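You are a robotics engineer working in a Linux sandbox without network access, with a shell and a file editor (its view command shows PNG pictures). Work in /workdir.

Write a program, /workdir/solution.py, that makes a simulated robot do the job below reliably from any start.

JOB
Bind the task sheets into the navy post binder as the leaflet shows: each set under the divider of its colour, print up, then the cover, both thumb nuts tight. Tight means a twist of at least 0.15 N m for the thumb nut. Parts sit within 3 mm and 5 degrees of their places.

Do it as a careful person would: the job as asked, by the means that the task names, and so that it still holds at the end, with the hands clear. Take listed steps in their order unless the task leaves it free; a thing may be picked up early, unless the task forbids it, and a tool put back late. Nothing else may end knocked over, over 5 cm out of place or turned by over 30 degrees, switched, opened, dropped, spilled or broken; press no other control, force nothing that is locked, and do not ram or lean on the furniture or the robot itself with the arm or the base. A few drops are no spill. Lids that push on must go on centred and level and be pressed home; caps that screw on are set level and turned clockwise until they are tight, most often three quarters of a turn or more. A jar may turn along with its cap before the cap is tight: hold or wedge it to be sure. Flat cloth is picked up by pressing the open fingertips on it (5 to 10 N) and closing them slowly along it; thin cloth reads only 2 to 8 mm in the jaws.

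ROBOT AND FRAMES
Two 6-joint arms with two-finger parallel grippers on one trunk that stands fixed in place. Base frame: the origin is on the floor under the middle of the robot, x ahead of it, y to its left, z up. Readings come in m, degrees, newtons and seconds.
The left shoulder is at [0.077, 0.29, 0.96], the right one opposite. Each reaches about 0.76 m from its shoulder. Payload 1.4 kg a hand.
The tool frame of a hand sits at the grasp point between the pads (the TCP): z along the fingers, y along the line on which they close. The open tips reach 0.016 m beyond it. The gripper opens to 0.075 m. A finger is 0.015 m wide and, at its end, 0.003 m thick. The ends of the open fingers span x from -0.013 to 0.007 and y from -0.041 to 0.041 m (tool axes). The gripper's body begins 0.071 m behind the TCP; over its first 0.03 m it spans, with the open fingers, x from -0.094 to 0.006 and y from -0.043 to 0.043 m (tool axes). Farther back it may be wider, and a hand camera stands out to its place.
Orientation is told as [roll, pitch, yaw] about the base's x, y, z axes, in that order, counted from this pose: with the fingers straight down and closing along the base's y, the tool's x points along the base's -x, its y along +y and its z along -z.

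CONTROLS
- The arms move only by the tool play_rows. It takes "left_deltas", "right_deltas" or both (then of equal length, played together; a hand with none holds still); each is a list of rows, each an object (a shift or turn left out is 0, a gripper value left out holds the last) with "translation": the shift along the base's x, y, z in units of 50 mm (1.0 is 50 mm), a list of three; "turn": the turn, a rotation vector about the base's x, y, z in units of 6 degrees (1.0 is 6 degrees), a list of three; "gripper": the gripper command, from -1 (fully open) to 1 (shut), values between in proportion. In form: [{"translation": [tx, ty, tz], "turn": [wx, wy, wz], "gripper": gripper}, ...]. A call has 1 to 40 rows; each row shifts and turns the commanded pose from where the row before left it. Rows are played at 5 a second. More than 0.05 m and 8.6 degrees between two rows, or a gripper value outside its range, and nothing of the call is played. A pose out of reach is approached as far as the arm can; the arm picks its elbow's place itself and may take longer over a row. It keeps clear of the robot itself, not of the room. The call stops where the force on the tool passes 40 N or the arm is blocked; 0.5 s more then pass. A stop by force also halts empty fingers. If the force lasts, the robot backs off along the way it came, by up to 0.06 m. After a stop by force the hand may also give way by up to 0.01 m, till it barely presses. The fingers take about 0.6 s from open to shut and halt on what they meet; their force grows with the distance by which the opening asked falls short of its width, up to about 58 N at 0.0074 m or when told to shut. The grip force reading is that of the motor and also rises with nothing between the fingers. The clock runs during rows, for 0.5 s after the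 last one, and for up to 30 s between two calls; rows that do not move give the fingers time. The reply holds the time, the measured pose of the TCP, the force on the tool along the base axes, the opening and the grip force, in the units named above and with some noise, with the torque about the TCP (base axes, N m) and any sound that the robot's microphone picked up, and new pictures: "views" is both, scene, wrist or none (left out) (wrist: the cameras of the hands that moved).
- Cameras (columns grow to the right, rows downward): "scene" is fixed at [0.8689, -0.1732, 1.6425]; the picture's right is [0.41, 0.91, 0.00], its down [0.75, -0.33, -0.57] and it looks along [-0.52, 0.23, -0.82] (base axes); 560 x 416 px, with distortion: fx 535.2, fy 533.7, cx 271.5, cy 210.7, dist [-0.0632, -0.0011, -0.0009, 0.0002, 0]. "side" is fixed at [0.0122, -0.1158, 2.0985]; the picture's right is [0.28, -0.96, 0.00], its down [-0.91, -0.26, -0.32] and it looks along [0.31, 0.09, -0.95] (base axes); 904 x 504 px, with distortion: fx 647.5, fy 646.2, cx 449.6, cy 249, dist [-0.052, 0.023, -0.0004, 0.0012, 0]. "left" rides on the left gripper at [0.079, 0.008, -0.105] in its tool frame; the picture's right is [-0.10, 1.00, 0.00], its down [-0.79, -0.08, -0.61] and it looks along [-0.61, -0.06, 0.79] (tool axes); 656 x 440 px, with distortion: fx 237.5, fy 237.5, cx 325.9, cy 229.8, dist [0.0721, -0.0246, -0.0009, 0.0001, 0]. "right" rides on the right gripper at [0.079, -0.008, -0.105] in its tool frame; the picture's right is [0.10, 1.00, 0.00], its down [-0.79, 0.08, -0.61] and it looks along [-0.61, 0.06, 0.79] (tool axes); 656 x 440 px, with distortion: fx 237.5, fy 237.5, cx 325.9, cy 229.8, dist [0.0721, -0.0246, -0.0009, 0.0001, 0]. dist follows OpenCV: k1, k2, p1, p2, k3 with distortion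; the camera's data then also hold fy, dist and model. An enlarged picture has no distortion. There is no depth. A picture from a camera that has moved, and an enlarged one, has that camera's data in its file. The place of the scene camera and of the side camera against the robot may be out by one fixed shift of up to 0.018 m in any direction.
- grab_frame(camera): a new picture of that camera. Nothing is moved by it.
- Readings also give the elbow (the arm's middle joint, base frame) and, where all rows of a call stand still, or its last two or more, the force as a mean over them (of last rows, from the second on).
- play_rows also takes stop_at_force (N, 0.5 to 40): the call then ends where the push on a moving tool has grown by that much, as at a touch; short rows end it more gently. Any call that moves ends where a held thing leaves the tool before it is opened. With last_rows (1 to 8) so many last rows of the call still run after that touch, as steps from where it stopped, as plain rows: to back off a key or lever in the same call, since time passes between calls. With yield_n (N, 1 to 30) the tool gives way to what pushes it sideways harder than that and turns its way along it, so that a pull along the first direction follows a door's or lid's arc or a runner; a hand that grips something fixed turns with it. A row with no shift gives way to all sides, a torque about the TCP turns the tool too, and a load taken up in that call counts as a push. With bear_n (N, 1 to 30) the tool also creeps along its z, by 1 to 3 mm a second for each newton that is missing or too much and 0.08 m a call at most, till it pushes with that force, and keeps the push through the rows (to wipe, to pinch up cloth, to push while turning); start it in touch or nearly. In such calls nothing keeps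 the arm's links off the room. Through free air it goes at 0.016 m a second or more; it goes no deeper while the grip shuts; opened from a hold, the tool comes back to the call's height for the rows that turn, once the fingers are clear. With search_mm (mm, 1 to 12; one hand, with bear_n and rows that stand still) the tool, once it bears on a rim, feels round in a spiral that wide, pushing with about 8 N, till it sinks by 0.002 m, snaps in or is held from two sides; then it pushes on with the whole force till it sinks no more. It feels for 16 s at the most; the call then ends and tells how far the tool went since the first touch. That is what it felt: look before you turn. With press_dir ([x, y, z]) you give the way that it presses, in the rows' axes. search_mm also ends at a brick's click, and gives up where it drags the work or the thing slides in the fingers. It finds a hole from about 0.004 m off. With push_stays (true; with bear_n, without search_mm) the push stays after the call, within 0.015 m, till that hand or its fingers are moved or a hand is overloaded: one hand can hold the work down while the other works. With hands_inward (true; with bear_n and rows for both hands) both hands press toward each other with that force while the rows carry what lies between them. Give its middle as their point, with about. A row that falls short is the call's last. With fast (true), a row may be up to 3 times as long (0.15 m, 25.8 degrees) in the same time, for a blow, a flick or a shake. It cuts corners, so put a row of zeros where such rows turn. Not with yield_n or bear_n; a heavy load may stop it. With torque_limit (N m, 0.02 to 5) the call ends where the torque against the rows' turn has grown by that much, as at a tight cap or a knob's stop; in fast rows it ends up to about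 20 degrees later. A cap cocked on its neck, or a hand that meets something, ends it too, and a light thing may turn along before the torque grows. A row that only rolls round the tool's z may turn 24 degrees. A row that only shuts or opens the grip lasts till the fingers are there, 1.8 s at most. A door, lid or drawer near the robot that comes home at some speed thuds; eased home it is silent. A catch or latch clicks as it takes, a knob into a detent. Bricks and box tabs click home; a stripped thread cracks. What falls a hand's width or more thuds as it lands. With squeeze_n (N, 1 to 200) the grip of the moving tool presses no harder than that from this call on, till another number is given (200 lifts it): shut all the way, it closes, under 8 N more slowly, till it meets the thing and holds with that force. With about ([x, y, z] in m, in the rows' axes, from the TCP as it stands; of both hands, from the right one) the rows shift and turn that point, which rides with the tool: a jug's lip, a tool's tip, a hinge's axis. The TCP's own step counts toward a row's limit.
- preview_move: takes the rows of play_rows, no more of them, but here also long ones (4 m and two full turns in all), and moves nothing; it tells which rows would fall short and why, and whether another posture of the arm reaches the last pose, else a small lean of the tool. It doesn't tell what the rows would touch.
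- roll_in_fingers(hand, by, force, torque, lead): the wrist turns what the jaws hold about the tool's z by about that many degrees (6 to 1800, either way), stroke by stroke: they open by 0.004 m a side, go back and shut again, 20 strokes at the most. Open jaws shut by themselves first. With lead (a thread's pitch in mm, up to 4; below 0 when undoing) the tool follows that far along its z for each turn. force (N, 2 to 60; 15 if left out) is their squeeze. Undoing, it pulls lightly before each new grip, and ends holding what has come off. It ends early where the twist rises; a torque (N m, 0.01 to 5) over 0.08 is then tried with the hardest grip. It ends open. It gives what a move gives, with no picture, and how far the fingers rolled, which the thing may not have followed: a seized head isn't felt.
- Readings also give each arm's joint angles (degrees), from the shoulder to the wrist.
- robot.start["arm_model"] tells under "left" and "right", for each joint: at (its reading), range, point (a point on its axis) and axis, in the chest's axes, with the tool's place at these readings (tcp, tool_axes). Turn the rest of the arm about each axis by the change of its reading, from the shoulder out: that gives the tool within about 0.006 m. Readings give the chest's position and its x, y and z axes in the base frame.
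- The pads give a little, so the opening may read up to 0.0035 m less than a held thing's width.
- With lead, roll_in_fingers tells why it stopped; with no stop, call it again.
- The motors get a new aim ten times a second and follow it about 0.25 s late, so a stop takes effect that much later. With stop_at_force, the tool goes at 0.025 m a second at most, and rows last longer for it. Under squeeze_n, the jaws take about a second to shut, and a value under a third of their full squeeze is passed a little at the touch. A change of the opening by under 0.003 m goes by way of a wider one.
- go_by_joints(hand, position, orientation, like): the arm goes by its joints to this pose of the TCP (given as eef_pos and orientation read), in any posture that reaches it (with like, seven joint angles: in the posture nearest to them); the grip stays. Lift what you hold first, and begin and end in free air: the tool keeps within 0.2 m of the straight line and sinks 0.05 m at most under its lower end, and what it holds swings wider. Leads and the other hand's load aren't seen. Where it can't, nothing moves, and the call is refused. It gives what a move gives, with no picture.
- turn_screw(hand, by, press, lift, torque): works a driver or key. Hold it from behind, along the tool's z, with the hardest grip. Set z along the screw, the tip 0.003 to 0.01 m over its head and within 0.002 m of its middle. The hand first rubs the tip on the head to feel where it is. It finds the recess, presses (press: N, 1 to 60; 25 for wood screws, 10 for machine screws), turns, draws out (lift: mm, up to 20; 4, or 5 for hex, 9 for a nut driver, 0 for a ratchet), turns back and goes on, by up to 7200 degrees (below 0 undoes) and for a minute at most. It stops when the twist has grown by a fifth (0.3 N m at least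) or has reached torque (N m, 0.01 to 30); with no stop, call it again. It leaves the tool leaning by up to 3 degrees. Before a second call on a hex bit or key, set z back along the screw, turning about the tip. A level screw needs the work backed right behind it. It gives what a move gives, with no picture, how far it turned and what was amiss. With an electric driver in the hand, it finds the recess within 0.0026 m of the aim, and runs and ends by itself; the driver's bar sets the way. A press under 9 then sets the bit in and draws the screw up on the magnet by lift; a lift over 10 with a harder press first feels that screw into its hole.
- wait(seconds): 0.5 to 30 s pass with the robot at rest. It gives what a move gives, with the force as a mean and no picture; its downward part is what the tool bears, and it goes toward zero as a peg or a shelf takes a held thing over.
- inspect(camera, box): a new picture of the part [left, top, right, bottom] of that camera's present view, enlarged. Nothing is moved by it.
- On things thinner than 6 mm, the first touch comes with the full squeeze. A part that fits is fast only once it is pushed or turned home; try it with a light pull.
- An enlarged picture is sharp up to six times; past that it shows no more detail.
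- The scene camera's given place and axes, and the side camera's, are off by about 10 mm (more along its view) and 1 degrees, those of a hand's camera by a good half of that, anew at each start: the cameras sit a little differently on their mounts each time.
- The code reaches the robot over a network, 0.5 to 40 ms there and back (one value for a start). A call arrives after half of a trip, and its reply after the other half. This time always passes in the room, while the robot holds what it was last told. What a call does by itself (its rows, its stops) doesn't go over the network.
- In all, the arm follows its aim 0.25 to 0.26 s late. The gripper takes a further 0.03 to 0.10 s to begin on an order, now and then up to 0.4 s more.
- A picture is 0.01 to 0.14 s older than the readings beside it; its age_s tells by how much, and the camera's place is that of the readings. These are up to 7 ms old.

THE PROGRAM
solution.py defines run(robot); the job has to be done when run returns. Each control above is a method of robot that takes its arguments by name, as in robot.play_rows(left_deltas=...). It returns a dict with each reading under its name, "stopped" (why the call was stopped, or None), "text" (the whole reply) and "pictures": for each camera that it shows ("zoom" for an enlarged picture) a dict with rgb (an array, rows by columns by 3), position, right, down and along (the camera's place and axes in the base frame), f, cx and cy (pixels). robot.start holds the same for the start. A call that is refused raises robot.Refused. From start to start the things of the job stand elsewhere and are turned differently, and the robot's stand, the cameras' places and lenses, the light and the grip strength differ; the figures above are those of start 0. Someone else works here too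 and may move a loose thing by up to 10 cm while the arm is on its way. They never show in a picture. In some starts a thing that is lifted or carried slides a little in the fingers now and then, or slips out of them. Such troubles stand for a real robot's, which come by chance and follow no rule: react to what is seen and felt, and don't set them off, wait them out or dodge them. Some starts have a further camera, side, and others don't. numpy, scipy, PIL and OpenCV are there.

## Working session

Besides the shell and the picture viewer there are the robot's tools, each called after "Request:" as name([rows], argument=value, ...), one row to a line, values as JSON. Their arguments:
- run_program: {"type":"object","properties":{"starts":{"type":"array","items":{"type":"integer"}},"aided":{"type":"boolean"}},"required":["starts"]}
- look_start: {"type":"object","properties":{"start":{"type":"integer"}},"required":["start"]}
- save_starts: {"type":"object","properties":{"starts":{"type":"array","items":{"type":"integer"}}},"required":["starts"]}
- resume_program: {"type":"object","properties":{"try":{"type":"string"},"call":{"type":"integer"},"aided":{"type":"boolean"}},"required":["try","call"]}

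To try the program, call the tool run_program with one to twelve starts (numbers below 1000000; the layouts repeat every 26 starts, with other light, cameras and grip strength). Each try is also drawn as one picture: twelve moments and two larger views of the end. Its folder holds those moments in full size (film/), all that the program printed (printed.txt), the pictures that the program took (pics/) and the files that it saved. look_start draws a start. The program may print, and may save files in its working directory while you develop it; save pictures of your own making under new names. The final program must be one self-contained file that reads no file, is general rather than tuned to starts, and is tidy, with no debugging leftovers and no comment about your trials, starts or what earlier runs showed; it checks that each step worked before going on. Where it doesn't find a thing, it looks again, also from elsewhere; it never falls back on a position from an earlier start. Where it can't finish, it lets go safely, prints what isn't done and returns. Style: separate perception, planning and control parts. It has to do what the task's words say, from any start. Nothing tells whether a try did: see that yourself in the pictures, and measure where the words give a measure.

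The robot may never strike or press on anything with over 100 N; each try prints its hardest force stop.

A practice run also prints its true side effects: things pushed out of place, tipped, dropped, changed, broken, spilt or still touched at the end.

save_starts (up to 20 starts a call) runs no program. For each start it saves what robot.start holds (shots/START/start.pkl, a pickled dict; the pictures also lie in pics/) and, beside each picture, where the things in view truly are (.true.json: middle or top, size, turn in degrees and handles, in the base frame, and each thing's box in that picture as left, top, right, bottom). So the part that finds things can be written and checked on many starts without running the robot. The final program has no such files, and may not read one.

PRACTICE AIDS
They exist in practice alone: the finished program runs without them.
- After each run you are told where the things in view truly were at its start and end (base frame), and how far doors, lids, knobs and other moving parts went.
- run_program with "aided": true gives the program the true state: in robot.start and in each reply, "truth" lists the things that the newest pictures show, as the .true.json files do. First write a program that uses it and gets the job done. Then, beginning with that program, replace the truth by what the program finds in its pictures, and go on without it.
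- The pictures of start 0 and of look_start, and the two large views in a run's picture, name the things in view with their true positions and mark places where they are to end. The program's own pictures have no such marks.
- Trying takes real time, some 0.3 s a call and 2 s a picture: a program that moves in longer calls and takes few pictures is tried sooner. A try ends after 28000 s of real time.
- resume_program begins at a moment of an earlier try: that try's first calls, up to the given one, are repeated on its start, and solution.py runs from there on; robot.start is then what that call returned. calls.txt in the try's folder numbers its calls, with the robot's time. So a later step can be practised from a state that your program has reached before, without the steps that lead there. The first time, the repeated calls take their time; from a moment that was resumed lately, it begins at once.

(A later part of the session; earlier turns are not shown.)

```bash
cd /workdir/dev/src; tail -n +271 70_job.py; cat ../hook.py
```

```text
                return
            self.right.rise(0.012 + 0.004 * pressed)
        raise Trouble(f"the {sheet.name} does not go onto the posts")

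    def release_sheet(self, sheet):
        hand, scene = self.right, self.scene
        hand.open(sheet.thickness + 0.008)
        self.belief.place(sheet.name, bound_pose(scene.bound), spread(1 * MM, 1 * DEG), "binder")
        self.belief.loosen("binder", spread((2 * MM, 2 * MM, 0), (0, 0, 1 * DEG)))
        scene.bound += 1
        hand.slide(shift(*scene.pose("binder")[:3, :3] @ [0.05, 0, 0.004]) @ hand.pose, speed=0.04)
        hand.rise(0.03)

    def flatten(self, sheet):
        """See that the last sheet lies flat on the posts, and press it down if it hangs."""
        scene, place = self.scene, bound_pose(self.scene.bound - 1)
        for attempt in range(4):
            self.watch_posts()
            pictures = self.eyes.look("left", self.eyes.round_posts())
            self.belief.place(sheet.name, place, spread((1 * MM, 1 * MM, 6 * MM), (1 * DEG, 3 * DEG, 1 * DEG)), "binder")
            seen = self.eyes.top_sheet("left", pictures)
            self.eyes.posts("left", pictures) if sheet is SHEETS[-1] else self.eyes.binder("left", pictures)
            miss = move(scene.pose(sheet.name, "binder"), POSTS) - move(place, POSTS)
            if not seen:
                self.find(self.left, "binder")
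            elif np.abs(miss[:, :2]).max() < 3 * MM and miss[:, 2].mean() < (3.2 + attempt) * MM:
                return self.belief.place(sheet.name, place, spread((0.5 * MM, 0.5 * MM, 0.3 * MM), 0.2 * DEG), "binder")
            else:
                self.press_stack()
        raise Trouble(f"the {sheet.name} does not lie flat on the posts")

    def press_stack(self):
        """Press the sheets down between the posts with the left fingertips, and rub them off any ledge."""
        hand, scene = self.left, self.scene
        self.rest(self.right)
        hand.shut()
        binder, room = scene.pose("binder"), hand.room(without=("binder", "desk"))
        spot = move(binder, [0.003, 0.0, stack_top(scene.bound) - 0.003])
        poses = (upright(*spot, yaw * DEG, tilt * DEG) @ shift(0, 0, -TIP_Z) for tilt in (0, 15) for yaw in (0, 30, -30))
        pose = next((pose for pose in poses if room.reach(pose, clearance=0.01) is not None), None)
        if pose is None:
            raise Trouble("the left hand has no room at the posts")
        hand.go_to(shift(0, 0, 0.05) @ pose)
        rub = [shift(*binder[:3, :3] @ [x, y, 0] * 0.007) @ pose for x, y in ((0, 0), (-1, 0), (0, 1), (0, -1), (1, 0))]
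        hand.slide(*rub, pose, speed=0.03)
        hand.rise(0.05)
        hand.open(NUT_OPENING)
        self.belief.loosen("binder", spread((4 * MM, 4 * MM, 0), (0, 0, 3 * DEG)))

    # ----- the nuts -----

    def fasten(self, post):
        scene = self.scene
        if post not in scene.screwed:
            name = scene.held["left"] or self.fetch_nut()
            self.seat_nut(name, post)
        self.tight.discard(post)
        self.tighten(post)
        self.tight.add(post)

    def nut_places(self):
        """Where to look for a nut: where one was seen, where the fixed cameras suggest, then along the desk."""
        scene, eyes = self.scene, self.eyes
        yield from sorted((scene.pose(name)[:3, 3] for name in scene.loose_nuts()), key=lambda point: point[0] - point[1])
        for hand in self.hands.values():
            self.rest(hand)
        spots = [spot for camera in eyes.fixed for spot in eyes.nut_spots(camera, eyes.look(camera)[0])]
        yield from (point for score, point in sorted(spots, key=lambda spot: -spot[0])[:3] if score > 0.7)
        for y in scene.pose("sorter")[1, 3] + np.array([0.17, -0.2, 0.35, 0.0, 0.6]):
            yield np.array([(scene.front + scene.back) / 2, y, DESK_Z])

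    def find_nut(self):
        """A loose nut that has just been seen, the hand that is to take it, and its grasp."""
        scene, eyes = self.scene, self.eyes
        for point in self.nut_places():
            for hand in (self.left, self.right)[::1 if point[1] > -0.1 else -1]:
                self.rest(self.hands[OTHER[hand.name]])
                if self.look_at(hand, point, distance=0.25):
                    break
            for name in scene.loose_nuts():
                if np.linalg.norm((scene.pose(name)[:3, 3] - point)[:2]) < 0.03:
                    scene.nuts.remove(name)
            pictures = eyes.look(hand.name)
            eyes.sorter(hand.name, pictures)
            for name in eyes.find_nuts(hand.name, pictures[0], near=point):
                if pick := nut_pick(scene, name):
                    return name, self.hands[pick[0]], pick[1]
        raise Trouble("no loose thumb nut is to be found within reach")

    def fetch_nut(self):
        """Get a nut into the left hand, if need be by way of a place where that hand can take it squarely."""
        scene = self.scene
        for _ in range(6):
            if scene.held["right"]:
                self.set_down_nut(self.right)
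            name, hand, grasp = self.find_nut()
            self.rest(self.hands[OTHER[hand.name]])
            if not self.pick_nut(hand, name, grasp):
                continue
            if hand is self.left and fit_to_screw(scene.pose("left", name)):
                return name
            self.set_down_nut(hand)
        raise Trouble("a thumb nut cannot be picked up")

    def pick_nut(self, hand, name, grasp):
        """Returns False if the nut does not lie as was thought."""
        scene, eyes = self.scene, self.eyes
        hand.open(NUT_OPENING)
        hand.go_to(scene.pose(name) @ grasp @ shift(0, 0, -NUT_APPROACH))
        for back in (0.018, 0.0):
            if not eyes.nut(hand.name, name):
                hand.rise(0.03)
                return False
            hand.slide(scene.pose(name) @ grasp @ shift(0, 0, -back))
        hand.settle(scene.pose(name) @ grasp, within=1 * MM)
        if not hand.shut(0.019, 0.026):
            raise Trouble("the fingers missed the thumb nut")
        self.belief.place(name, inverse(grasp), spread(2 * MM, (4 * DEG, 4 * DEG, 0)), hand.name)
        scene.held[hand.name] = name
        hand.rise(0.04)
        self.see_held_nut(hand, eyes.look(hand.name, eyes.round_nut(name)))
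        return True

    def see_held_nut(self, hand, pictures):
        name = self.scene.held[hand.name]
        for sigma in (1.0, 4.0):
            self.belief.loosen(name, sigma * spread(1 * MM, (1.5 * DEG, 1.5 * DEG, 0)))
            if self.eyes.nut(hand.name, name, pictures):
                return
        raise Trouble("the thumb nut is not seen in the hand")

    def set_down_nut(self, hand):
        scene, name = self.scene, self.scene.held[hand.name]
        place = nut_stop(scene, hand.name, name)
        hand.go_to(shift(0, 0, 0.04) @ place @ scene.pose(hand.name, name))
        self.see_held_nut(hand, self.eyes.look(hand.name))
        hand.slide(shift(0, 0, 0.006) @ place @ scene.pose(hand.name, name))
        hand.slide(shift(0, 0, -0.003) @ place @ scene.pose(hand.name, name), speed=0.03)
        hand.open(NUT_OPENING)
        self.belief.hang(name, None, spread(0.006, (3 * DEG, 3 * DEG, 0)))
        hand.slide(hand.pose @ shift(0, 0, -NUT_APPROACH))

    def nut_miss(self, name, post):
        """Where a nut's foot is from a post's tip, in the binder's axes."""
        return move(self.scene.pose(name, "binder"), [0, 0, -NUT_HEIGHT / 2]) - POSTS[post] - [0, 0, POST_TOP]

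    def seat_nut(self, name, post):
        """Lower the carried nut onto a post and give it a first turn."""
        hand, scene, eyes = self.left, self.scene, self.eyes
        angles = nut_stroke(scene, name, scene.pose("binder") @ nut_on_post(post, 0), scene.pose("left", name), 160 * DEG)

        def tool(height, aside=0.0):
            nut = scene.pose("binder") @ nut_on_post(post, height) @ turn(0, 0, angles[0])
            pose = nut @ scene.pose("left", name)
            return shift(*-aside * unit(pose[:3, 0] * [1, 1, 0])) @ pose

        def seated():
            pictures = eyes.look("left", eyes.round_nut(name))
            self.belief.loosen("binder", spread((1.5 * MM, 1.5 * MM, 0), (0, 0, 1 * DEG)))
            self.belief.loosen("left play", JOINT_PLAY / 2)
            self.see_held_nut(hand, pictures)
            miss = self.nut_miss(name, post) if eyes.binder("left", pictures) else np.ones(3)
            return miss[2] < -1.7 * MM and np.linalg.norm(miss[:2]) < 2 * MM

        hand.go_to(tool(0.04, 0.008))
        for _ in range(4):
            hand.slide(tool(0.022, 0.008))
            pictures = eyes.look("left", move(scene.pose("binder") @ nut_on_post(post, 0), grid([-0.018, 0.018], [-0.018, 0.018], [-0.018, 0.032])))
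            self.see_held_nut(hand, pictures)
            if not (eyes.binder("left", pictures) and eyes.posts("left", pictures)):
                self.find(hand, "binder")
                raise Trouble("the post is not where it was")
            hand.slide(tool(0.008))
            pressed = 0
            for _ in range(20):
                miss = self.nut_miss(name, post)
                aside, height = np.linalg.norm(miss[:2]), miss[2]
                if height < -2.8 * MM or pressed > 3:
                    break
                sink = height > 4 * MM or aside < 0.7 * MM or height < -1 * MM
                pressed += bool(sink and height < 1 * MM)
                hand.slide(between(hand.pose, tool(height - 3 * MM * sink), 0.75))
            if seated():
                scene.screwed[post] = name
                return self.stroke(post, angles, scene.pose(name)[:3, 3])
            hand.rise(0.015)
        raise Trouble("the thumb nut does not go onto its post")

    def stroke(self, post, angles, home):
        """Turn the gripped nut about its own axis and let it go. Returns the angle at which it got tight, or None."""
        hand, name = self.left, self.scene.screwed[post]
        axis, start = self.scene.pose(name)[:3, 3], hand.pose
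        place = nut_on_post(post, self.nut_miss(name, post)[2])
        drift = np.clip(home - axis, -5 * MM, 5 * MM) * [1, 1, 0]
        poses = [shift(*axis + share * drift) @ turn(0, 0, angle - angles[0]) @ shift(*-axis) @ start
                 for share, angle in zip(np.linspace(0, 1, len(angles)), angles)]
        try:
            stopped = hand.try_slide(*poses[1:], speed=0.3, torque_limit=TIGHTENING)
        finally:
            self.belief.place(name, place, spread((0.3 * MM, 0.3 * MM, 1 * MM), (1 * DEG, 1 * DEG, 0)), "binder")
            self.belief.loosen("binder", spread((3 * MM, 3 * MM, 0), (0, 0, 5 * DEG)))
            hand.open(STROKE_OPENING)
        if stopped and "torque" not in stopped:
            raise Trouble(f"the left hand was {stopped}")
        return (np.pi / 4 - yaw_of(hand.pose @ inverse(start))) % (2 * np.pi) - np.pi / 4 if stopped else None

    def tighten(self, post):
        """Turn a nut stroke by stroke until it is down on the cover and stops a fresh stroke at once."""
        hand, scene = self.left, self.scene
        name = scene.screwed[post]
        home = scene.pose(name)[:3, 3]
        hand.open(STROKE_OPENING)

        def tool(angle):
            return shift(*scene.pose(name)[:3, 3]) @ nut_grasp(angle, STROKE_TILT)

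        for _ in range(24):
            angles = nut_stroke(scene, name, shift(*scene.pose(name)[:3, 3]), nut_grasp(0, STROKE_TILT), 200 * DEG)
            angle = np.mean(angles) + wrap(yaw_of(hand.pose @ FINGERS_DOWN) - np.mean(angles))
            if np.linalg.norm((hand.pose - tool(angle))[:3, 3]) < 0.015:
                hand.slide(*map(tool, np.linspace(angle, angles[0], 12)[1:]), speed=0.3)
            else:
                hand.rise(0.03)
                hand.go_to(shift(0, 0, 0.035) @ tool(angles[0]))
                self.see_screwed_nut(post)
                hand.slide(tool(angles[0]))
            self.see_screwed_nut(post)
            hand.settle(tool(angles[0]), within=1.2 * MM)
            if not hand.shut(0.019, 0.026):
                raise Trouble("the fingers missed the thumb nut")
            turned = self.stroke(post, angles, home)
            if turned is not None and turned < 35 * DEG:
                self.see_screwed_nut(post)
                if self.nut_miss(name, post)[2] + POST_TOP - stack_top(scene.bound) > 2.5 * MM:
                    raise Trouble("the thumb nut sticks above the cover")
                return hand.rise(0.05)
        raise Trouble("the thumb nut does not get tight")

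    def see_screwed_nut(self, post):
        scene, name = self.scene, self.scene.screwed[post]
        pictures = self.eyes.look("left")
        if not self.eyes.binder("left", pictures):
            self.left.rise(0.05)
            self.find(self.left, "binder")
            raise Trouble("the binder is not where it was")
        if not (self.eyes.nut("left", name, pictures) or self.eyes.nut("left", name)):
            del scene.screwed[post]
            self.belief.hang(name, None, spread(0.01, 10 * DEG))
            raise Trouble("the thumb nut is not on its post")


def run(robot):
    job = Job(robot)
    try:
        job.do()
    except (Trouble, robot.Refused) as trouble:
        print(f"Stopped: {trouble}.")
    job.finish()
    print("Not done: " + "; ".join(job.undone()) + "." if job.undone() else "The binder is complete.")
# ---- development only ----
import sys, os, pickle, time
np.set_printoptions(linewidth=200, suppress=True, precision=2)
def fmt(T): s = to_step(T); return np.r_[s[:3] * 1e3, s[3:] / DEG].round(1)
LOG = dict(n=0, truth={}, calls=0, clock=0.0, depth=0)
_print = print
def say(*a):
    with open('log.txt', 'a') as f: _print(f"{LOG['calls']:4d} {LOG['clock']:6.1f} " + ' ' * LOG['depth'], *a, file=f)
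def print(*a): _print(*a); say('PRINT', *a)
def overlay(pic, shape, pose, screen):
    im = (255 * (pic.rgb[..., ::-1] / 255.) ** (1 / 1.3)).astype(np.uint8).copy()
    p = Probe(pic, shape, pose, screen, 6)
    if p.count:
        f, s = p.nearest(np.zeros(p.count), 1.2)
        for u, ff, ss in zip(p.pixels, f, s):
            cv2.circle(im, tuple((u * 16).astype(int)), 9, (0, 255, 0) if abs(ff) < 1.2 and ss > 0.06 else (0, 0, 255), -1, cv2.LINE_AA, 4)
    return im
_fit, _measure = fit_shape, Eyes.measure
def fit_shape(pictures, shape, guess, cov, screen, *a, **k):
    f = _fit(pictures, shape, guess, cov, screen, *a, **k); LOG['last'] = (pictures, shape, guess, cov, screen, f); LOG.setdefault('first', (guess, cov)); return f
def pack(pictures): return [dict(rgb=p.rgb.astype(np.uint8), f=p.focal[0], fy=p.focal[1], cx=p.centre[0], cy=p.centre[1], dist=p.distortion) for p in pictures]
def state_of(scene):
    return (scene.__dict__ | {'belief': None, 'filed': [s.name for s in scene.filed]}, scene.belief.__dict__ | {'arms': None})
def measure(self, hand, name, *a, **k):
    LOG.pop('first', None); before = self.scene.pose(name, hand + ' camera'); state = pickle.dumps(state_of(self.scene))
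    seen = _measure(self, hand, name, *a, **k); pictures, shape, guess, cov, screen, f = LOG['last']; n = LOG['n'] = LOG['n'] + 1
    say(f'm{n} {hand} {name}: {bool(seen)} {f.share:.2f} {f.strength:.2f} {f.count} d', fmt(inverse(before) @ f.pose))
    os.makedirs('m', exist_ok=True)
    cv2.imwrite(f'm/{n}.jpg', np.hstack([np.pad(overlay(p, shape, f.pose, screen), ((0, 80), (0, 0), (0, 0)))[:440] for p in pictures]), [1, 85])
    if not seen or KEEP_ALL:
        pickle.dump(dict(hand=hand, name=name, pics=pack(pictures), wood=pictures[0].wood, guess=LOG['first'][0], cov=LOG['first'][1], screen=(screen.boxes, screen.centres, screen.radii), pose=f.pose, seen=seen, share=f.share, state=state), open(f'm/{n}.pkl', 'wb'))
    return seen
Eyes.measure = measure
KEEP_ALL = False
LIMIT = 1500
class Spy:
    def __init__(s, robot): s.robot = robot; s.start = robot.start; s.Refused = robot.Refused; s.note(robot.start)
    def note(s, r):
        LOG['clock'] = r.get('clock', LOG['clock']); LOG['reply'] = r if 'left_eef_pos' in r else LOG.get('reply')
        for t in r.get('truth') or []: LOG['truth'].setdefault(t['name'], []).append(t)
    def __getattr__(s, k):
        def call(**a):
            r = getattr(s.robot, k)(**a); LOG['calls'] += 1; s.note(r)
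            if LOG['clock'] > LIMIT: raise RuntimeError('limit')
            if r.get('stopped'): say('STOP', k, r['stopped'][:200])
            if r.get('sound'): say('SOUND', r['sound'])
            return r
        return call
def short(x): return tuple(map(short, x)) if isinstance(x, tuple) else round(float(x), 3) if isinstance(x, float) else 'pic' if isinstance(x, Picture) else getattr(x, 'name', None) or (np.round(x, 3).tolist() if isinstance(x, np.ndarray) and x.size <= 3 else '.' if isinstance(x, (np.ndarray, list)) else x)
def trace(cls, name, after=None):
    f = getattr(cls, name)
    def g(self, *a, **k):
        say('>', name, *map(short, a)); LOG['depth'] += 1
        try:
            r = f(self, *a, **k)
            if r is not None or after: say('=', short(r), after(self, *a) if after else '')
            return r
        except Trouble as t: say('!', t); raise
        finally: LOG['depth'] -= 1
    g.__name__ = name; setattr(cls, name, g)
for _n in [n for n in vars(Job) if not n.startswith('_') and n not in 'do persist rest undone hole_miss nut_miss steer see_binder see_held_nut see_holes see_screwed_nut'.split()]: trace(Job, _n)
for _n in 'find_sorter find_binder hint'.split(): trace(Eyes, _n)
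_find_nuts = Eyes.find_nuts
def find_nuts(self, *a, **k):
    for n in _find_nuts(self, *a, **k): say('found', n, fmt(self.scene.pose(n))[:3], 'tilt', round(np.arccos(self.scene.pose(n)[2, 2]) / DEG)); yield n
Eyes.find_nuts = find_nuts
trace(Eyes, 'desk')
trace(Hand, 'shut', lambda h, *a: f'{h.name} {h.opening * 1e3:.1f}')
_hole_miss, _nut_miss = Job.hole_miss, Job.nut_miss
def hole_miss(self, sheet): m = _hole_miss(self, sheet); say('holes', (m * 1e3).round(1).tolist(), 'F', LOG['reply']['right_ft_force']); return m
def nut_miss(self, name, post): m = _nut_miss(self, name, post); say('nut', (m * 1e3).round(1), 'F', LOG['reply']['left_ft_force'], 'T', LOG['reply']['left_wrist_torque']); return m
Job.hole_miss, Job.nut_miss = hole_miss, nut_miss
def snapshot(job, name):
    os.makedirs('snap', exist_ok=True)
    if not os.path.exists('snap/start.pkl'): pickle.dump(dict(job.eyes.robot.start), open('snap/start.pkl', 'wb'))
    pickle.dump((*state_of(job.scene), job.eyes.wood, {h: x.command for h, x in job.hands.items()}, LOG['calls'], LOG['n'], {k: v for k, v in job.__dict__.items() if k not in 'scene belief eyes hands left right'.split()}), open(f"snap/{LOG['calls']}.pkl", 'wb')); say('snap', name)
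def restore(robot, folder, call):
    sc, b, wood, hands, LOG['calls'], LOG['n'], more = pickle.load(open(f'{folder}/snap/{call}.pkl', 'rb')); now = robot.start; robot.start = pickle.load(open(f'{folder}/snap/start.pkl', 'rb')); job = Job(robot)
    job.belief.__dict__.update({k: v for k, v in b.items() if k != 'arms'}); job.scene.__dict__.update({k: v for k, v in sc.items() if k != 'belief'}); job.scene.filed = [s for s in SHEETS if s.name in sc['filed']]; job.eyes.wood = wood; job.__dict__.update(more)
    for h, c in hands.items(): job.hands[h].command = c
    if 'left_eef_pos' in now: job.belief.take_readings(now)
    return job
def snapping(cls, name):
    f = getattr(cls, name)
    def g(self, *a, **k): snapshot(self, name); return f(self, *a, **k)
    g.__name__ = name; setattr(cls, name, g)
for _n in 'bind_sheet fasten tighten seat_nut finish'.split(): snapping(Job, _n)
_run = run
def run(robot):
    try: _run(Spy(robot))
    except Exception:
        import traceback; say(traceback.format_exc()); _print(traceback.format_exc().splitlines()[-1])
    _print('calls', LOG['calls'], 'clock', LOG['clock'])
```

```bash
cd /workdir; cat dev/bench.py dev/dbg.py dev/m.py dev/build.py dev/ed.py dev/t_short.py dev/sheet.py; ls runs/020_start113 runs/020_start113/* | head -60
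```

```text
from dbg import *
import os, re
import functools
@functools.cache
def pic_files(run):
    calls=[int(l.split()[0]) for l in open(f'{run}/calls.txt') if 'grab_frame' in l or 'inspect' in l]
    files=sorted((f for f in glob.glob(f'{run}/pics/*.png') if not os.path.basename(f).startswith('000_')),key=lambda f:int(os.path.basename(f).split('_')[0]))
    return dict(zip(calls,files))
def pic_data(run,n):
    f=pic_files(run)[n]; d=json.load(open(f[:-4]+'.json')); d['rgb']=cv2.imread(f)[...,::-1].copy(); return f.split('_')[-1][:-4],d
class Replay:
    """Hands out the recorded pictures, from call n on."""
    def __init__(s,run,n=1,start=None): s.run=run; s.n=n; s.start=start or pickle.load(open(f'{run}/snap/start.pkl','rb'))
    def _next(s,**a): k,d=pic_data(s.run,s.n); s.n+=1; return {'pictures':{k:d}}
    grab_frame=inspect=_next
    class Refused(Exception): pass
def set_state(job,sc,b):
    job.belief.__dict__.update({k:v for k,v in b.items() if k!='arms'}); job.scene.__dict__.update({k:v for k,v in sc.items() if k!='belief'}); job.scene.filed=[s for s in SHEETS if s.name in sc['filed']]
def job_at(run,call):
    sc,b,wood,hands,_,_,more=pickle.load(open(f'{run}/snap/{call}.pkl','rb')); job=Job(Replay(run,call+1)); set_state(job,sc,b); job.eyes.wood=wood; return job
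def snaps(run,name): return [int(l.split()[0]) for l in open(f'{run}/log.txt') if l.strip().endswith('snap '+name)]
def runs(p): return sorted(glob.glob(f'/workdir/runs/{p}*'))
import sys; sys.path.insert(0,'/workdir/dev')
import numpy as np, cv2, pickle, json, glob
import sol
from sol import *
from sheet import montage
np.set_printoptions(linewidth=200,suppress=True,precision=2)
def fmt(T): s=to_step(T); return np.r_[s[:3]*1e3,s[3:]/DEG].round(2)
def overlay(pic,shape,pose,screen,scale=1,gain=1.4,im=None):
    if im is None:
        im=(255*(pic.rgb[...,::-1]/255.)**(1/gain)).astype(np.uint8); im=cv2.resize(im,None,fx=scale,fy=scale,interpolation=cv2.INTER_CUBIC)
    p=Probe(pic,shape,pose,screen,6)
    if p.count:
        f,s=p.nearest(np.zeros(p.count),1.2)
        for u,ff,ss in zip(p.pixels,f,s):
            c=(0,255,0) if abs(ff)<1.2 and ss>0.06 else (0,0,255)
            cv2.circle(im,tuple(((u+0.5)*scale*16-8).astype(int)),10,c,-1,cv2.LINE_AA,4)
    return im
def true_binder(t):
    a=t['yaw']*DEG; c=(PLATE[0]+PLATE[1])/2
    return on_desk(t['centre'][0],t['centre'][1],a)@shift(-c[0],0,0)
def true_sorter(t): return on_desk(t['centre'][0],t['centre'][1],(t['yaw']+90)*DEG)
def truth_of(s):
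    th={}
    for f in glob.glob(f'/workdir/shots/{s}/pics/*.true.json'):
        for t in json.load(open(f))['things']: th[(t['name'],tuple(t['centre']))]=t
    return list(th.values())
def named(L,n): return [t for t in L if t['name']==n]
def screen_of(B,hand,boxes=()):
    back=inverse(B.pose(hand+' camera')); C=[];R=[]
    for h in HANDS:
        c,r=B.balls(h,camera=h!=hand); C.append(move(back,c)); R.append(r+0.003)
    return Screen([(back@p,b) for p,b in boxes],np.vstack(C),np.concatenate(R))

from scipy.spatial import cKDTree
NOSCREEN=Screen([],np.zeros((0,3)),np.zeros(0))
def refine(entries,x0,sig,iters=6,windows=(3,2,1.5,1.2,1,1),verbose=True):
    """entries: dict(pic, shape=fn(x)->shape, pose=fn(x)->pose in camera, screen). Gauss-Newton on x."""
    x=np.array(x0,float); x0=x.copy(); sig=np.array(sig,float)
    for it in range(iters):
        H=np.diag(1/sig**2); g=-(x-x0)/sig**2; tot=0;n=0;hit=0
        for e in entries:
            pose=e['pose'](x); sh=e['shape'](x); eye=inverse(pose)[:3,3]
            p=Probe(e['pic'],sh,pose,e.get('screen',NOSCREEN),10)
            if p.count<4: continue
            P0=sh(eye)[0].arrays()[0]; idx=cKDTree(P0).query(p.points)[1]
            w=windows[min(it,len(windows)-1)]; f,s=p.nearest(np.zeros(p.count),w)
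            J=np.zeros((p.count,len(x)))
            for k in e.get('vars',range(len(x))):
                y=x.copy(); y[k]+=1e-6; P=e['shape'](y)(eye)[0].arrays()[0]
                if len(P)!=len(P0): continue
                J[:,k]=((e['pic'].project(move(e['pose'](y),P[idx]))-p.pixels)*p.normals).sum(1)/1e-6
            t=p.weights*np.minimum(1,s/0.3)/(1+(f/(0.6*w))**2)**2/0.5**2
            H+=J.T@(J*t[:,None]); g+=J.T@(t*f); n+=p.count; hit+=((abs(f)<1)&(s>0.06)).sum(); tot+=np.minimum(f**2,1).sum()
        x+=np.linalg.solve(H,g)
        if verbose: print(it,n,round(hit/n,3),round(np.sqrt(tot/n),3))
    return x,np.sqrt(np.diag(np.linalg.inv(H)))
def mount_of(p,r,h):
    axes=Rotation.from_matrix(np.c_[p['right'],p['down'],p['along']]).as_matrix()
    return inverse(read_pose(r,h))@frame(axes,p['position'])
def start_of(s): return pickle.load(open(f'/workdir/shots/{s}/start.pkl','rb'))
def true_scene(s):
    sc=Scene(start_of(s)); tr=truth_of(s); B=sc.belief
    B.place('binder',true_binder(named(tr,'navy post binder')[0]),lying(.001,.01)); B.place('sorter',true_sorter(named(tr,'desk sorter')[0]),lying(.001,.01))
    for sh in SHEETS: B.place(sh.name,sh.in_sorter,spread(.001,.01),'sorter')
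    for i,n in enumerate(named(tr,'thumb nut')): B.place(f'nut {i}',shift(*n['centre']),spread(.001,.01)); sc.nuts.append(f'nut {i}')
    lf=named(tr,'binder leaflet'); sc.back=lf[0]['centre'][0]-0.0965 if lf else sc.pose('sorter')[0,3]+0.16; sc.front=sc.back-0.315
    return sc
def load_m(run,n):
    d=pickle.load(open(glob.glob(f'/workdir/runs/{run}*')[0]+f'/m/{n}.pkl','rb')); d['P']=[Picture(p,d['wood']) for p in d['pics']]; d['S']=Screen(*d['screen']); return d
def crop(pic,pose,centre,rad,pts=None,size=380,gain=1.5):
    c=pic.project(move(pose,np.array(centre,float))); r=rad*pic.focal[0]/move(pose,np.array(centre,float))[2]; k=size/2/r
    M=np.array([[k,0,size/2-k*c[0]],[0,k,size/2-k*c[1]]]); im=cv2.warpAffine((255*(pic.rgb[...,::-1]/255.)**(1/gain)).astype(np.uint8),M,(size,size),flags=cv2.INTER_CUBIC)
    if pts is not None:
        for u in pic.project(move(pose,pts)): cv2.circle(im,tuple(((M@np.r_[u,1])*16).astype(int)),14,(0,0,255),-1,cv2.LINE_AA,4)
    return im
def ring(c,r,n=24): a=np.arange(n)*2*np.pi/n; return np.array(c)+r*np.c_[np.cos(a),np.sin(a),0*a]
import sys,glob; from dbg import *
run=glob.glob(f'/workdir/runs/{sys.argv[1]}*')[0]
ims=[cv2.imread(f'{run}/m/{n}.jpg') for n in sys.argv[2:]]
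tiles=[]
for n,im in zip(sys.argv[2:],ims):
    cv2.putText(im,n,(4,18),0,0.6,(0,255,255),2)
    k=max(1,round(im.shape[1]/656)); w=im.shape[1]//k; tiles+=[im[:,i*w:(i+1)*w] for i in range(k)]
montage(tiles,2 if len(tiles)<5 else 3,'/workdir/out/a.jpg',1,656 if len(tiles)<5 else 520)
import glob,sys
src=''.join(open(f).read() for f in sorted(glob.glob('/workdir/dev/src/[0-9]*.py')))
open('/workdir/dev/sol.py','w').write(src.rstrip()+'\n')
tail=''.join(open(f'/workdir/dev/{a}').read() for a in sys.argv[1:] if a!='final')
if len(sys.argv)>1: open('/workdir/solution.py','w').write(src.rstrip()+'\n'+('\n\n'+tail if tail else ''))
def sub(f,a,b):
    f='/workdir/dev/src/'+f; s=open(f).read(); assert s.count(a)==1,(f,a,s.count(a)); open(f,'w').write(s.replace(a,b))
def cut(f,a,b,new):
    """replace from the start of a up to (not including) b"""
    f='/workdir/dev/src/'+f; s=open(f).read(); assert s.count(a)==1,(f,a,s.count(a)); i=s.index(a); j=s.index(b,i+len(a)) if b else len(s); open(f,'w').write(s[:i]+new+s[j:])
LIMIT = 170
import sys,pickle,cv2,numpy as np
def montage(ims,cols,out,gain=1.0,w=None):
    if w: ims=[cv2.resize(i,None,fx=w/i.shape[1],fy=w/i.shape[1],interpolation=cv2.INTER_AREA) for i in ims]
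    H=max(i.shape[0] for i in ims);W=max(i.shape[1] for i in ims)
    rows=-(-len(ims)//cols); c=np.zeros((rows*H,cols*W,3),np.uint8)
    for k,i in enumerate(ims): c[k//cols*H:k//cols*H+i.shape[0],k%cols*W:k%cols*W+i.shape[1]]=i
    if gain!=1: c=(255*(c/255.)**(1/gain)).astype(np.uint8)
    cv2.imwrite(out,c,[1,90])
if __name__=='__main__':
    d=pickle.load(open(f'/workdir/runs/{sys.argv[1]}/log.pkl','rb'))
    idx=eval(sys.argv[2]) if len(sys.argv)>2 else range(len(d['pics']))
    ims=[]
    for i in idx:
        p=d['pics'][i]; im=p['rgb'][...,::-1].copy(); cv2.putText(im,f"{i} {p['cam']} {p['tag']}",(4,16),0,0.55,(0,255,255),1); ims.append(im)
    montage(ims,int(sys.argv[3]) if len(sys.argv)>3 else 2,'/workdir/out/a.jpg',float(sys.argv[4]) if len(sys.argv)>4 else 1.4,int(sys.argv[5]) if len(sys.argv)>5 else None)
runs/020_start113/calls.txt
runs/020_start113/film.png
runs/020_start113/log.txt
runs/020_start113/printed.txt
runs/020_start113/solution.py

runs/020_start113:
calls.txt
film
film.png
log.txt
m
pics
printed.txt
snap
solution.py

runs/020_start113/film:
00_0s.png
01_22s.png
02_54s.png
03_75s.png
04_104s.png
05_131s.png
06_167s.png
07_208s.png
08_262s.png
09_307s.png
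10_330s.png
11_362s.png

runs/020_start113/m:
1.jpg
10.jpg
10.pkl
11.jpg
12.jpg
13.jpg
14.jpg
15.jpg
16.jpg
17.jpg
17.pkl
18.jpg
19.jpg
2.jpg
20.jpg
21.jpg
22.jpg
23.jpg
24.jpg
25.jpg
26.jpg
27.jpg
28.jpg
29.jpg
3.jpg
30.jpg
31.jpg
32.jpg
```

```bash
cd /workdir; grep -v " holes " runs/020_start113/log.txt | tail -n 130 | cut -c1-170
```

```text
 177  240.1    m55 left pink divider: True 0.96 0.95 357 d [ 0.5 -1.5  1.6 -0.7  0.6  0.1]
 177  240.1    m56 left binder: True 0.90 0.80 383 d [-0.8  1.2 -0.  -0.  -0.  -0.1]
 177  240.1  snap bind_sheet
 177  240.1  > bind_sheet blue task sheet set
 177  240.1   > watch_posts
 177  240.1   > take_sheet blue task sheet set
 180  246.8    m57 right sorter: True 0.75 0.73 688 d [-1.8 -0.5 -0.3  0.3  0.3 -0.2]
 180  246.8    m58 right blue task sheet set: True 0.92 0.92 172 d [ 0.2 -0.9 -0.1  0.  -0.  -0. ]
 182  249.9    > shut 0.003 0.006
 183  250.8     = True right 4.1
 184  253.0   > watch_posts
 184  253.0   > present_sheet blue task sheet set
 187  258.7    m59 left blue task sheet set: True 0.95 0.95 480 d [ 0.6  1.5 -2.   0.4  0.2  0.8]
 187  258.7    m60 left binder: True 0.93 0.84 337 d [-0.   0.2 -0.1 -0.   0.  -0.1]
 187  258.7   > thread blue task sheet set
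 190  262.1    m61 left blue task sheet set: True 0.94 0.94 472 d [ 0.9  4.  -0.  -0.  -0.1 -0.1]
 203  270.4    m62 left blue task sheet set: True 0.99 0.99 396 d [-0.7 -0.4 -0.9  0.  -0.   0.1]
 203  270.4   > release_sheet blue task sheet set
 206  277.7   > flatten blue task sheet set
 206  277.7    > watch_posts
 208  277.7    m63 left blue task sheet set: True 1.00 1.00 324 d [ 0.5 -1.3  1.5 -0.6  0.7  0.2]
 208  277.7    m64 left binder: True 0.84 0.77 383 d [-0.8  1.2  0.2 -0.1 -0.1 -0. ]
 208  277.7  snap bind_sheet
 208  277.7  > bind_sheet blue divider
 208  277.7   > watch_posts
 208  277.7   > take_sheet blue divider
 211  284.7    m65 right sorter: True 0.85 0.84 555 d [-1.5  1.2 -1.5 -0.1  0.3  0. ]
 211  284.7    m66 right blue divider: True 0.87 0.87 300 d [ 0.1  0.2 -0.9 -0.  -0.4  0. ]
 213  288.2    > shut 0.0 0.004
 214  289.2     = True right 1.1
 215  294.6   > watch_posts
 215  294.6   > present_sheet blue divider
 218  301.6    m67 left blue divider: False 0.36 0.26 514 d [-32.2 -33.5  -0.6   1.7  -4.4  17.9]
 218  301.6    m68 left blue divider: False 0.35 0.27 516 d [-31.3 -32.7   0.   -0.2  -3.1  17.1]
 218  301.6    m69 left blue divider: False 0.56 0.47 425 d [-27.6 -43.5  -4.1  -2.1  -5.1  16.4]
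 218  301.6    ! the blue divider is not seen in the hand
 218  301.6   ! the blue divider is not seen in the hand
 218  301.6  PRINT Trying again: the blue divider is not seen in the hand.
 218  301.6  > back_off
 218  301.6  snap bind_sheet
 218  301.6  > bind_sheet blue divider
 218  301.6   > watch_posts
 218  301.6   > present_sheet blue divider
 221  304.5    m70 left blue divider: False 0.50 0.36 413 d [-26.4 -48.3  -1.7   2.6  -3.1  18.1]
 221  304.5    m71 left blue divider: True 0.60 0.48 423 d [-24.7 -56.1  -5.4   2.7  -5.9  18.2]
 221  304.5    m72 left binder: False 0.88 0.77 64 d [-0.1 -0.1  0.1 -0.   0.   0. ]
 221  304.5    > find left binder
 221  304.5     > find_binder left
 222  304.5      = False 
 222  304.5     > hint binder
 224  304.5      = . 
 224  304.5     > look_at left [0.422, -0.051, 0.75]
 224  304.5      = False 
 224  304.5     > hint binder
 226  304.5      = . 
 226  304.5     > look_at left [0.425, -0.041, 0.75]
 226  304.5      = False 
 226  304.5     > hint binder
 228  304.5      = . 
 228  304.5     > look_at left [0.422, -0.048, 0.75]
 228  304.5      = False 
 228  304.5     > hint binder
 230  304.5      = . 
 230  304.5     > look_at left [0.207, -0.316, 0.75]
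 230  304.5      = False 
 230  304.5     ! the binder is not to be found
 230  304.5    ! the binder is not to be found
 230  304.5   ! the binder is not to be found
 230  304.5  PRINT Trying again: the binder is not to be found.
 230  304.5  > back_off
 231  316.5  snap bind_sheet
 231  316.5  > bind_sheet blue divider
 231  316.5   > watch_posts
 231  316.5   > present_sheet blue divider
 234  318.2    m73 left blue divider: True 0.99 0.96 579 d [ -1.   11.1 -18.8  -1.3  -1.5   1.4]
 234  318.2    m74 left binder: True 0.86 0.81 337 d [-0.   0.   0.6 -0.1 -0.1 -0.1]
 234  318.2   > thread blue divider
 237  322.1    m75 left blue divider: True 0.94 0.91 542 d [-0.3 -0.6 -7.9 -0.  -0.7  0.5]
 265  341.3    m76 left blue divider: True 0.97 0.92 534 d [-1.5 -6.2 -2.9  0.5 -1.   2.5]
 269  343.4    m77 left blue divider: True 0.97 0.93 534 d [-0.1 -0.3 -0.3 -0.  -0.2  0.1]
 269  343.4    m78 left binder: False 1.00 1.00 34 d [ 0.7 -0.2  0.  -0.  -0.   0. ]
 269  343.4    ! the blue divider does not go onto the posts
 269  343.4   ! the blue divider does not go onto the posts
 269  343.4  PRINT Trying again: the blue divider does not go onto the posts.
 269  343.4  > back_off
 270  344.6  snap bind_sheet
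 270  344.6  > bind_sheet blue divider
 270  344.6   > watch_posts
 270  344.6   > present_sheet blue divider
 273  347.5    m79 left blue divider: True 0.96 0.93 576 d [-0.3 -4.5 -8.1 -0.1 -1.2  0.4]
 273  347.5    m80 left binder: True 0.88 0.83 336 d [ 0.1 -0.2  0.1 -0.1 -0.1  0. ]
 273  347.5   > thread blue divider
 276  349.3    m81 left blue divider: True 0.97 0.94 555 d [ 0.7  1.8 -2.   0.1  0.  -0. ]
 278  351.4    STOP play_rows stopped in row 2 (right hand): the held thing left the tool; the commanded pose is now the measured one
 278  351.4    ! the blue divider slipped out of the fingers
 278  351.4   ! the blue divider slipped out of the fingers
 278  351.4  PRINT Trying again: the blue divider slipped out of the fingers.
 278  351.4  > back_off
 280  353.6  snap bind_sheet
 280  353.6  > bind_sheet blue divider
 280  353.6   > find_sheet blue divider
 281  355.2    > look_at right [0.402, -0.153, 0.868]
 282  362.0     = True 
 283  362.0    m82 right blue divider: False 0.43 0.27 376 d [-0.2 -8.1 -1.1  2.6  1.2  0.2]
 286  362.0  Traceback (most recent call last):
  File "solution.py", line 2282, in run
    try: _run(Spy(robot))
         ~~~~^^^^^^^^^^^^
  File "solution.py", line 2186, in run
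    job.do()
    ~~~~~~^^
  File "solution.py", line 1682, in do
    self.persist(self.bind_sheet, sheet, tries=6)
    ~~~~~~~~~~~~^^^^^^^^^^^^^^^^^^^^^^^^^^^^^^^^^
  File "solution.py", line 1691, in persist
    return step(*arguments)
  File "solution.py", line 2277, in g
    def g(self, *a, **k): snapshot(self, name); return f(self, *a, **k)
                                                       ~^^^^^^^^^^^^^^^
  File "solution.py", line 2247, in g
    r = f(self, *a, **k)
  File "solution.py", line 1836, in bind_sheet
    self.find_sheet(sheet)
    ~~~~~~~~~~~~~~~^^^^^^^
  File "solution.py", line 2247, in g
    r = f(self, *a, **k)
  File "solution.py", line 1856, in find_sheet
    raise RuntimeError(f"the {sheet.name} is lost")
RuntimeError: the blue divider is lost
```

```bash
cd /workdir; export OMP_NUM_THREADS=1 OPENBLAS_NUM_THREADS=1; python3 dev/m.py 020_start113 67 73 76 81; grep " holes " runs/020_start113/log.txt | tail -n 32 | cut -c1-170
```

```text
 200  269.6    holes [[0.5, -0.2, -3.1], [0.4, -0.2, -3.1]] F [-1.5, -1.4, 1.5]
 201  270.4    holes [[0.9, -0.7, -5.8], [0.8, -0.7, -5.8]] F [-0.2, 0.5, 1.2]
 203  270.4    holes [[0.4, -1.1, -6.7], [0.2, -1.1, -6.8]] F [-0.2, 0.5, 1.2]
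 237  322.1    holes [[0.4, 1.2, 16.7], [0.1, 1.2, 16.1]] F [-2.0, -8.0, 4.8]
 238  323.3    holes [[0.3, 1.2, 16.9], [-0.1, 1.2, 16.3]] F [-1.3, -6.7, 3.2]
 239  324.0    holes [[0.3, 1.2, 16.9], [-0.1, 1.2, 16.3]] F [-2.2, -5.5, 3.7]
 240  324.8    holes [[0.3, 1.2, 16.9], [-0.1, 1.2, 16.3]] F [-1.3, -6.1, 3.4]
 241  325.5    holes [[0.3, 1.2, 16.9], [-0.1, 1.2, 16.3]] F [-1.7, -5.5, 3.6]
 242  326.2    holes [[0.3, 1.2, 16.9], [-0.1, 1.2, 16.3]] F [-1.1, -5.3, 3.5]
 243  326.9    holes [[0.3, 1.2, 16.9], [-0.1, 1.2, 16.3]] F [-1.3, -5.3, 2.5]
 244  327.6    holes [[0.3, 1.2, 16.9], [-0.1, 1.2, 16.3]] F [-1.6, -5.4, 2.6]
 245  328.4    holes [[0.3, 1.2, 16.9], [-0.1, 1.2, 16.3]] F [-2.1, -5.1, 2.6]
 246  329.1    holes [[0.3, 1.2, 16.9], [-0.1, 1.2, 16.3]] F [-1.9, -4.5, 2.7]
 247  329.8    holes [[0.3, 1.2, 16.9], [-0.1, 1.2, 16.3]] F [-0.9, -4.3, 2.2]
 248  330.5    holes [[0.3, 1.2, 16.9], [-0.1, 1.2, 16.3]] F [-2.1, -4.7, 2.4]
 249  331.2    holes [[0.3, 1.2, 16.9], [-0.1, 1.2, 16.3]] F [-1.5, -4.5, 2.8]
 250  331.9    holes [[0.3, 1.2, 16.9], [-0.1, 1.2, 16.3]] F [-1.8, -3.0, 2.4]
 251  332.7    holes [[0.3, 1.2, 16.9], [-0.1, 1.2, 16.3]] F [-1.8, -3.6, 2.0]
 252  333.4    holes [[0.3, 1.2, 16.9], [-0.1, 1.2, 16.3]] F [-0.1, -4.1, 2.2]
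 253  334.1    holes [[0.0, 1.1, 17.0], [-0.3, 1.0, 16.4]] F [-0.8, -4.3, 1.9]
 254  334.8    holes [[0.0, 1.1, 17.0], [-0.3, 1.0, 16.4]] F [-1.1, -3.0, 1.3]
 255  335.5    holes [[0.0, 1.1, 17.0], [-0.3, 1.0, 16.4]] F [-1.3, -3.4, 1.9]
 256  336.3    holes [[0.0, 1.1, 17.0], [-0.3, 1.0, 16.4]] F [-0.6, -2.8, 1.5]
 257  337.0    holes [[0.0, 1.1, 17.0], [-0.3, 1.0, 16.4]] F [-1.7, -4.1, 1.6]
 258  337.7    holes [[0.0, 1.1, 17.0], [-0.3, 1.0, 16.4]] F [-1.4, -3.3, 2.4]
 259  338.4    holes [[0.0, 1.1, 17.0], [-0.3, 1.0, 16.4]] F [-0.9, -3.1, 1.5]
 260  339.1    holes [[0.0, 1.1, 17.0], [-0.3, 1.0, 16.4]] F [-1.2, -3.0, 1.3]
 261  339.9    holes [[0.0, 1.1, 17.0], [-0.3, 1.0, 16.4]] F [-0.9, -2.2, 0.8]
 262  340.6    holes [[0.0, 1.1, 17.0], [-0.3, 1.0, 16.4]] F [-0.7, -2.8, 1.0]
 265  341.3    holes [[0.7, -5.1, 13.9], [-3.1, -5.2, 13.5]] F [-1.0, -1.8, 0.8]
 276  349.3    holes [[38.3, 3.0, 32.7], [33.2, 2.8, 29.6]] F [0.7, 0.7, -2.1]
 277  350.3    holes [[38.3, 3.0, 32.7], [33.2, 2.8, 29.6]] F [-0.4, -1.5, -0.2]
```

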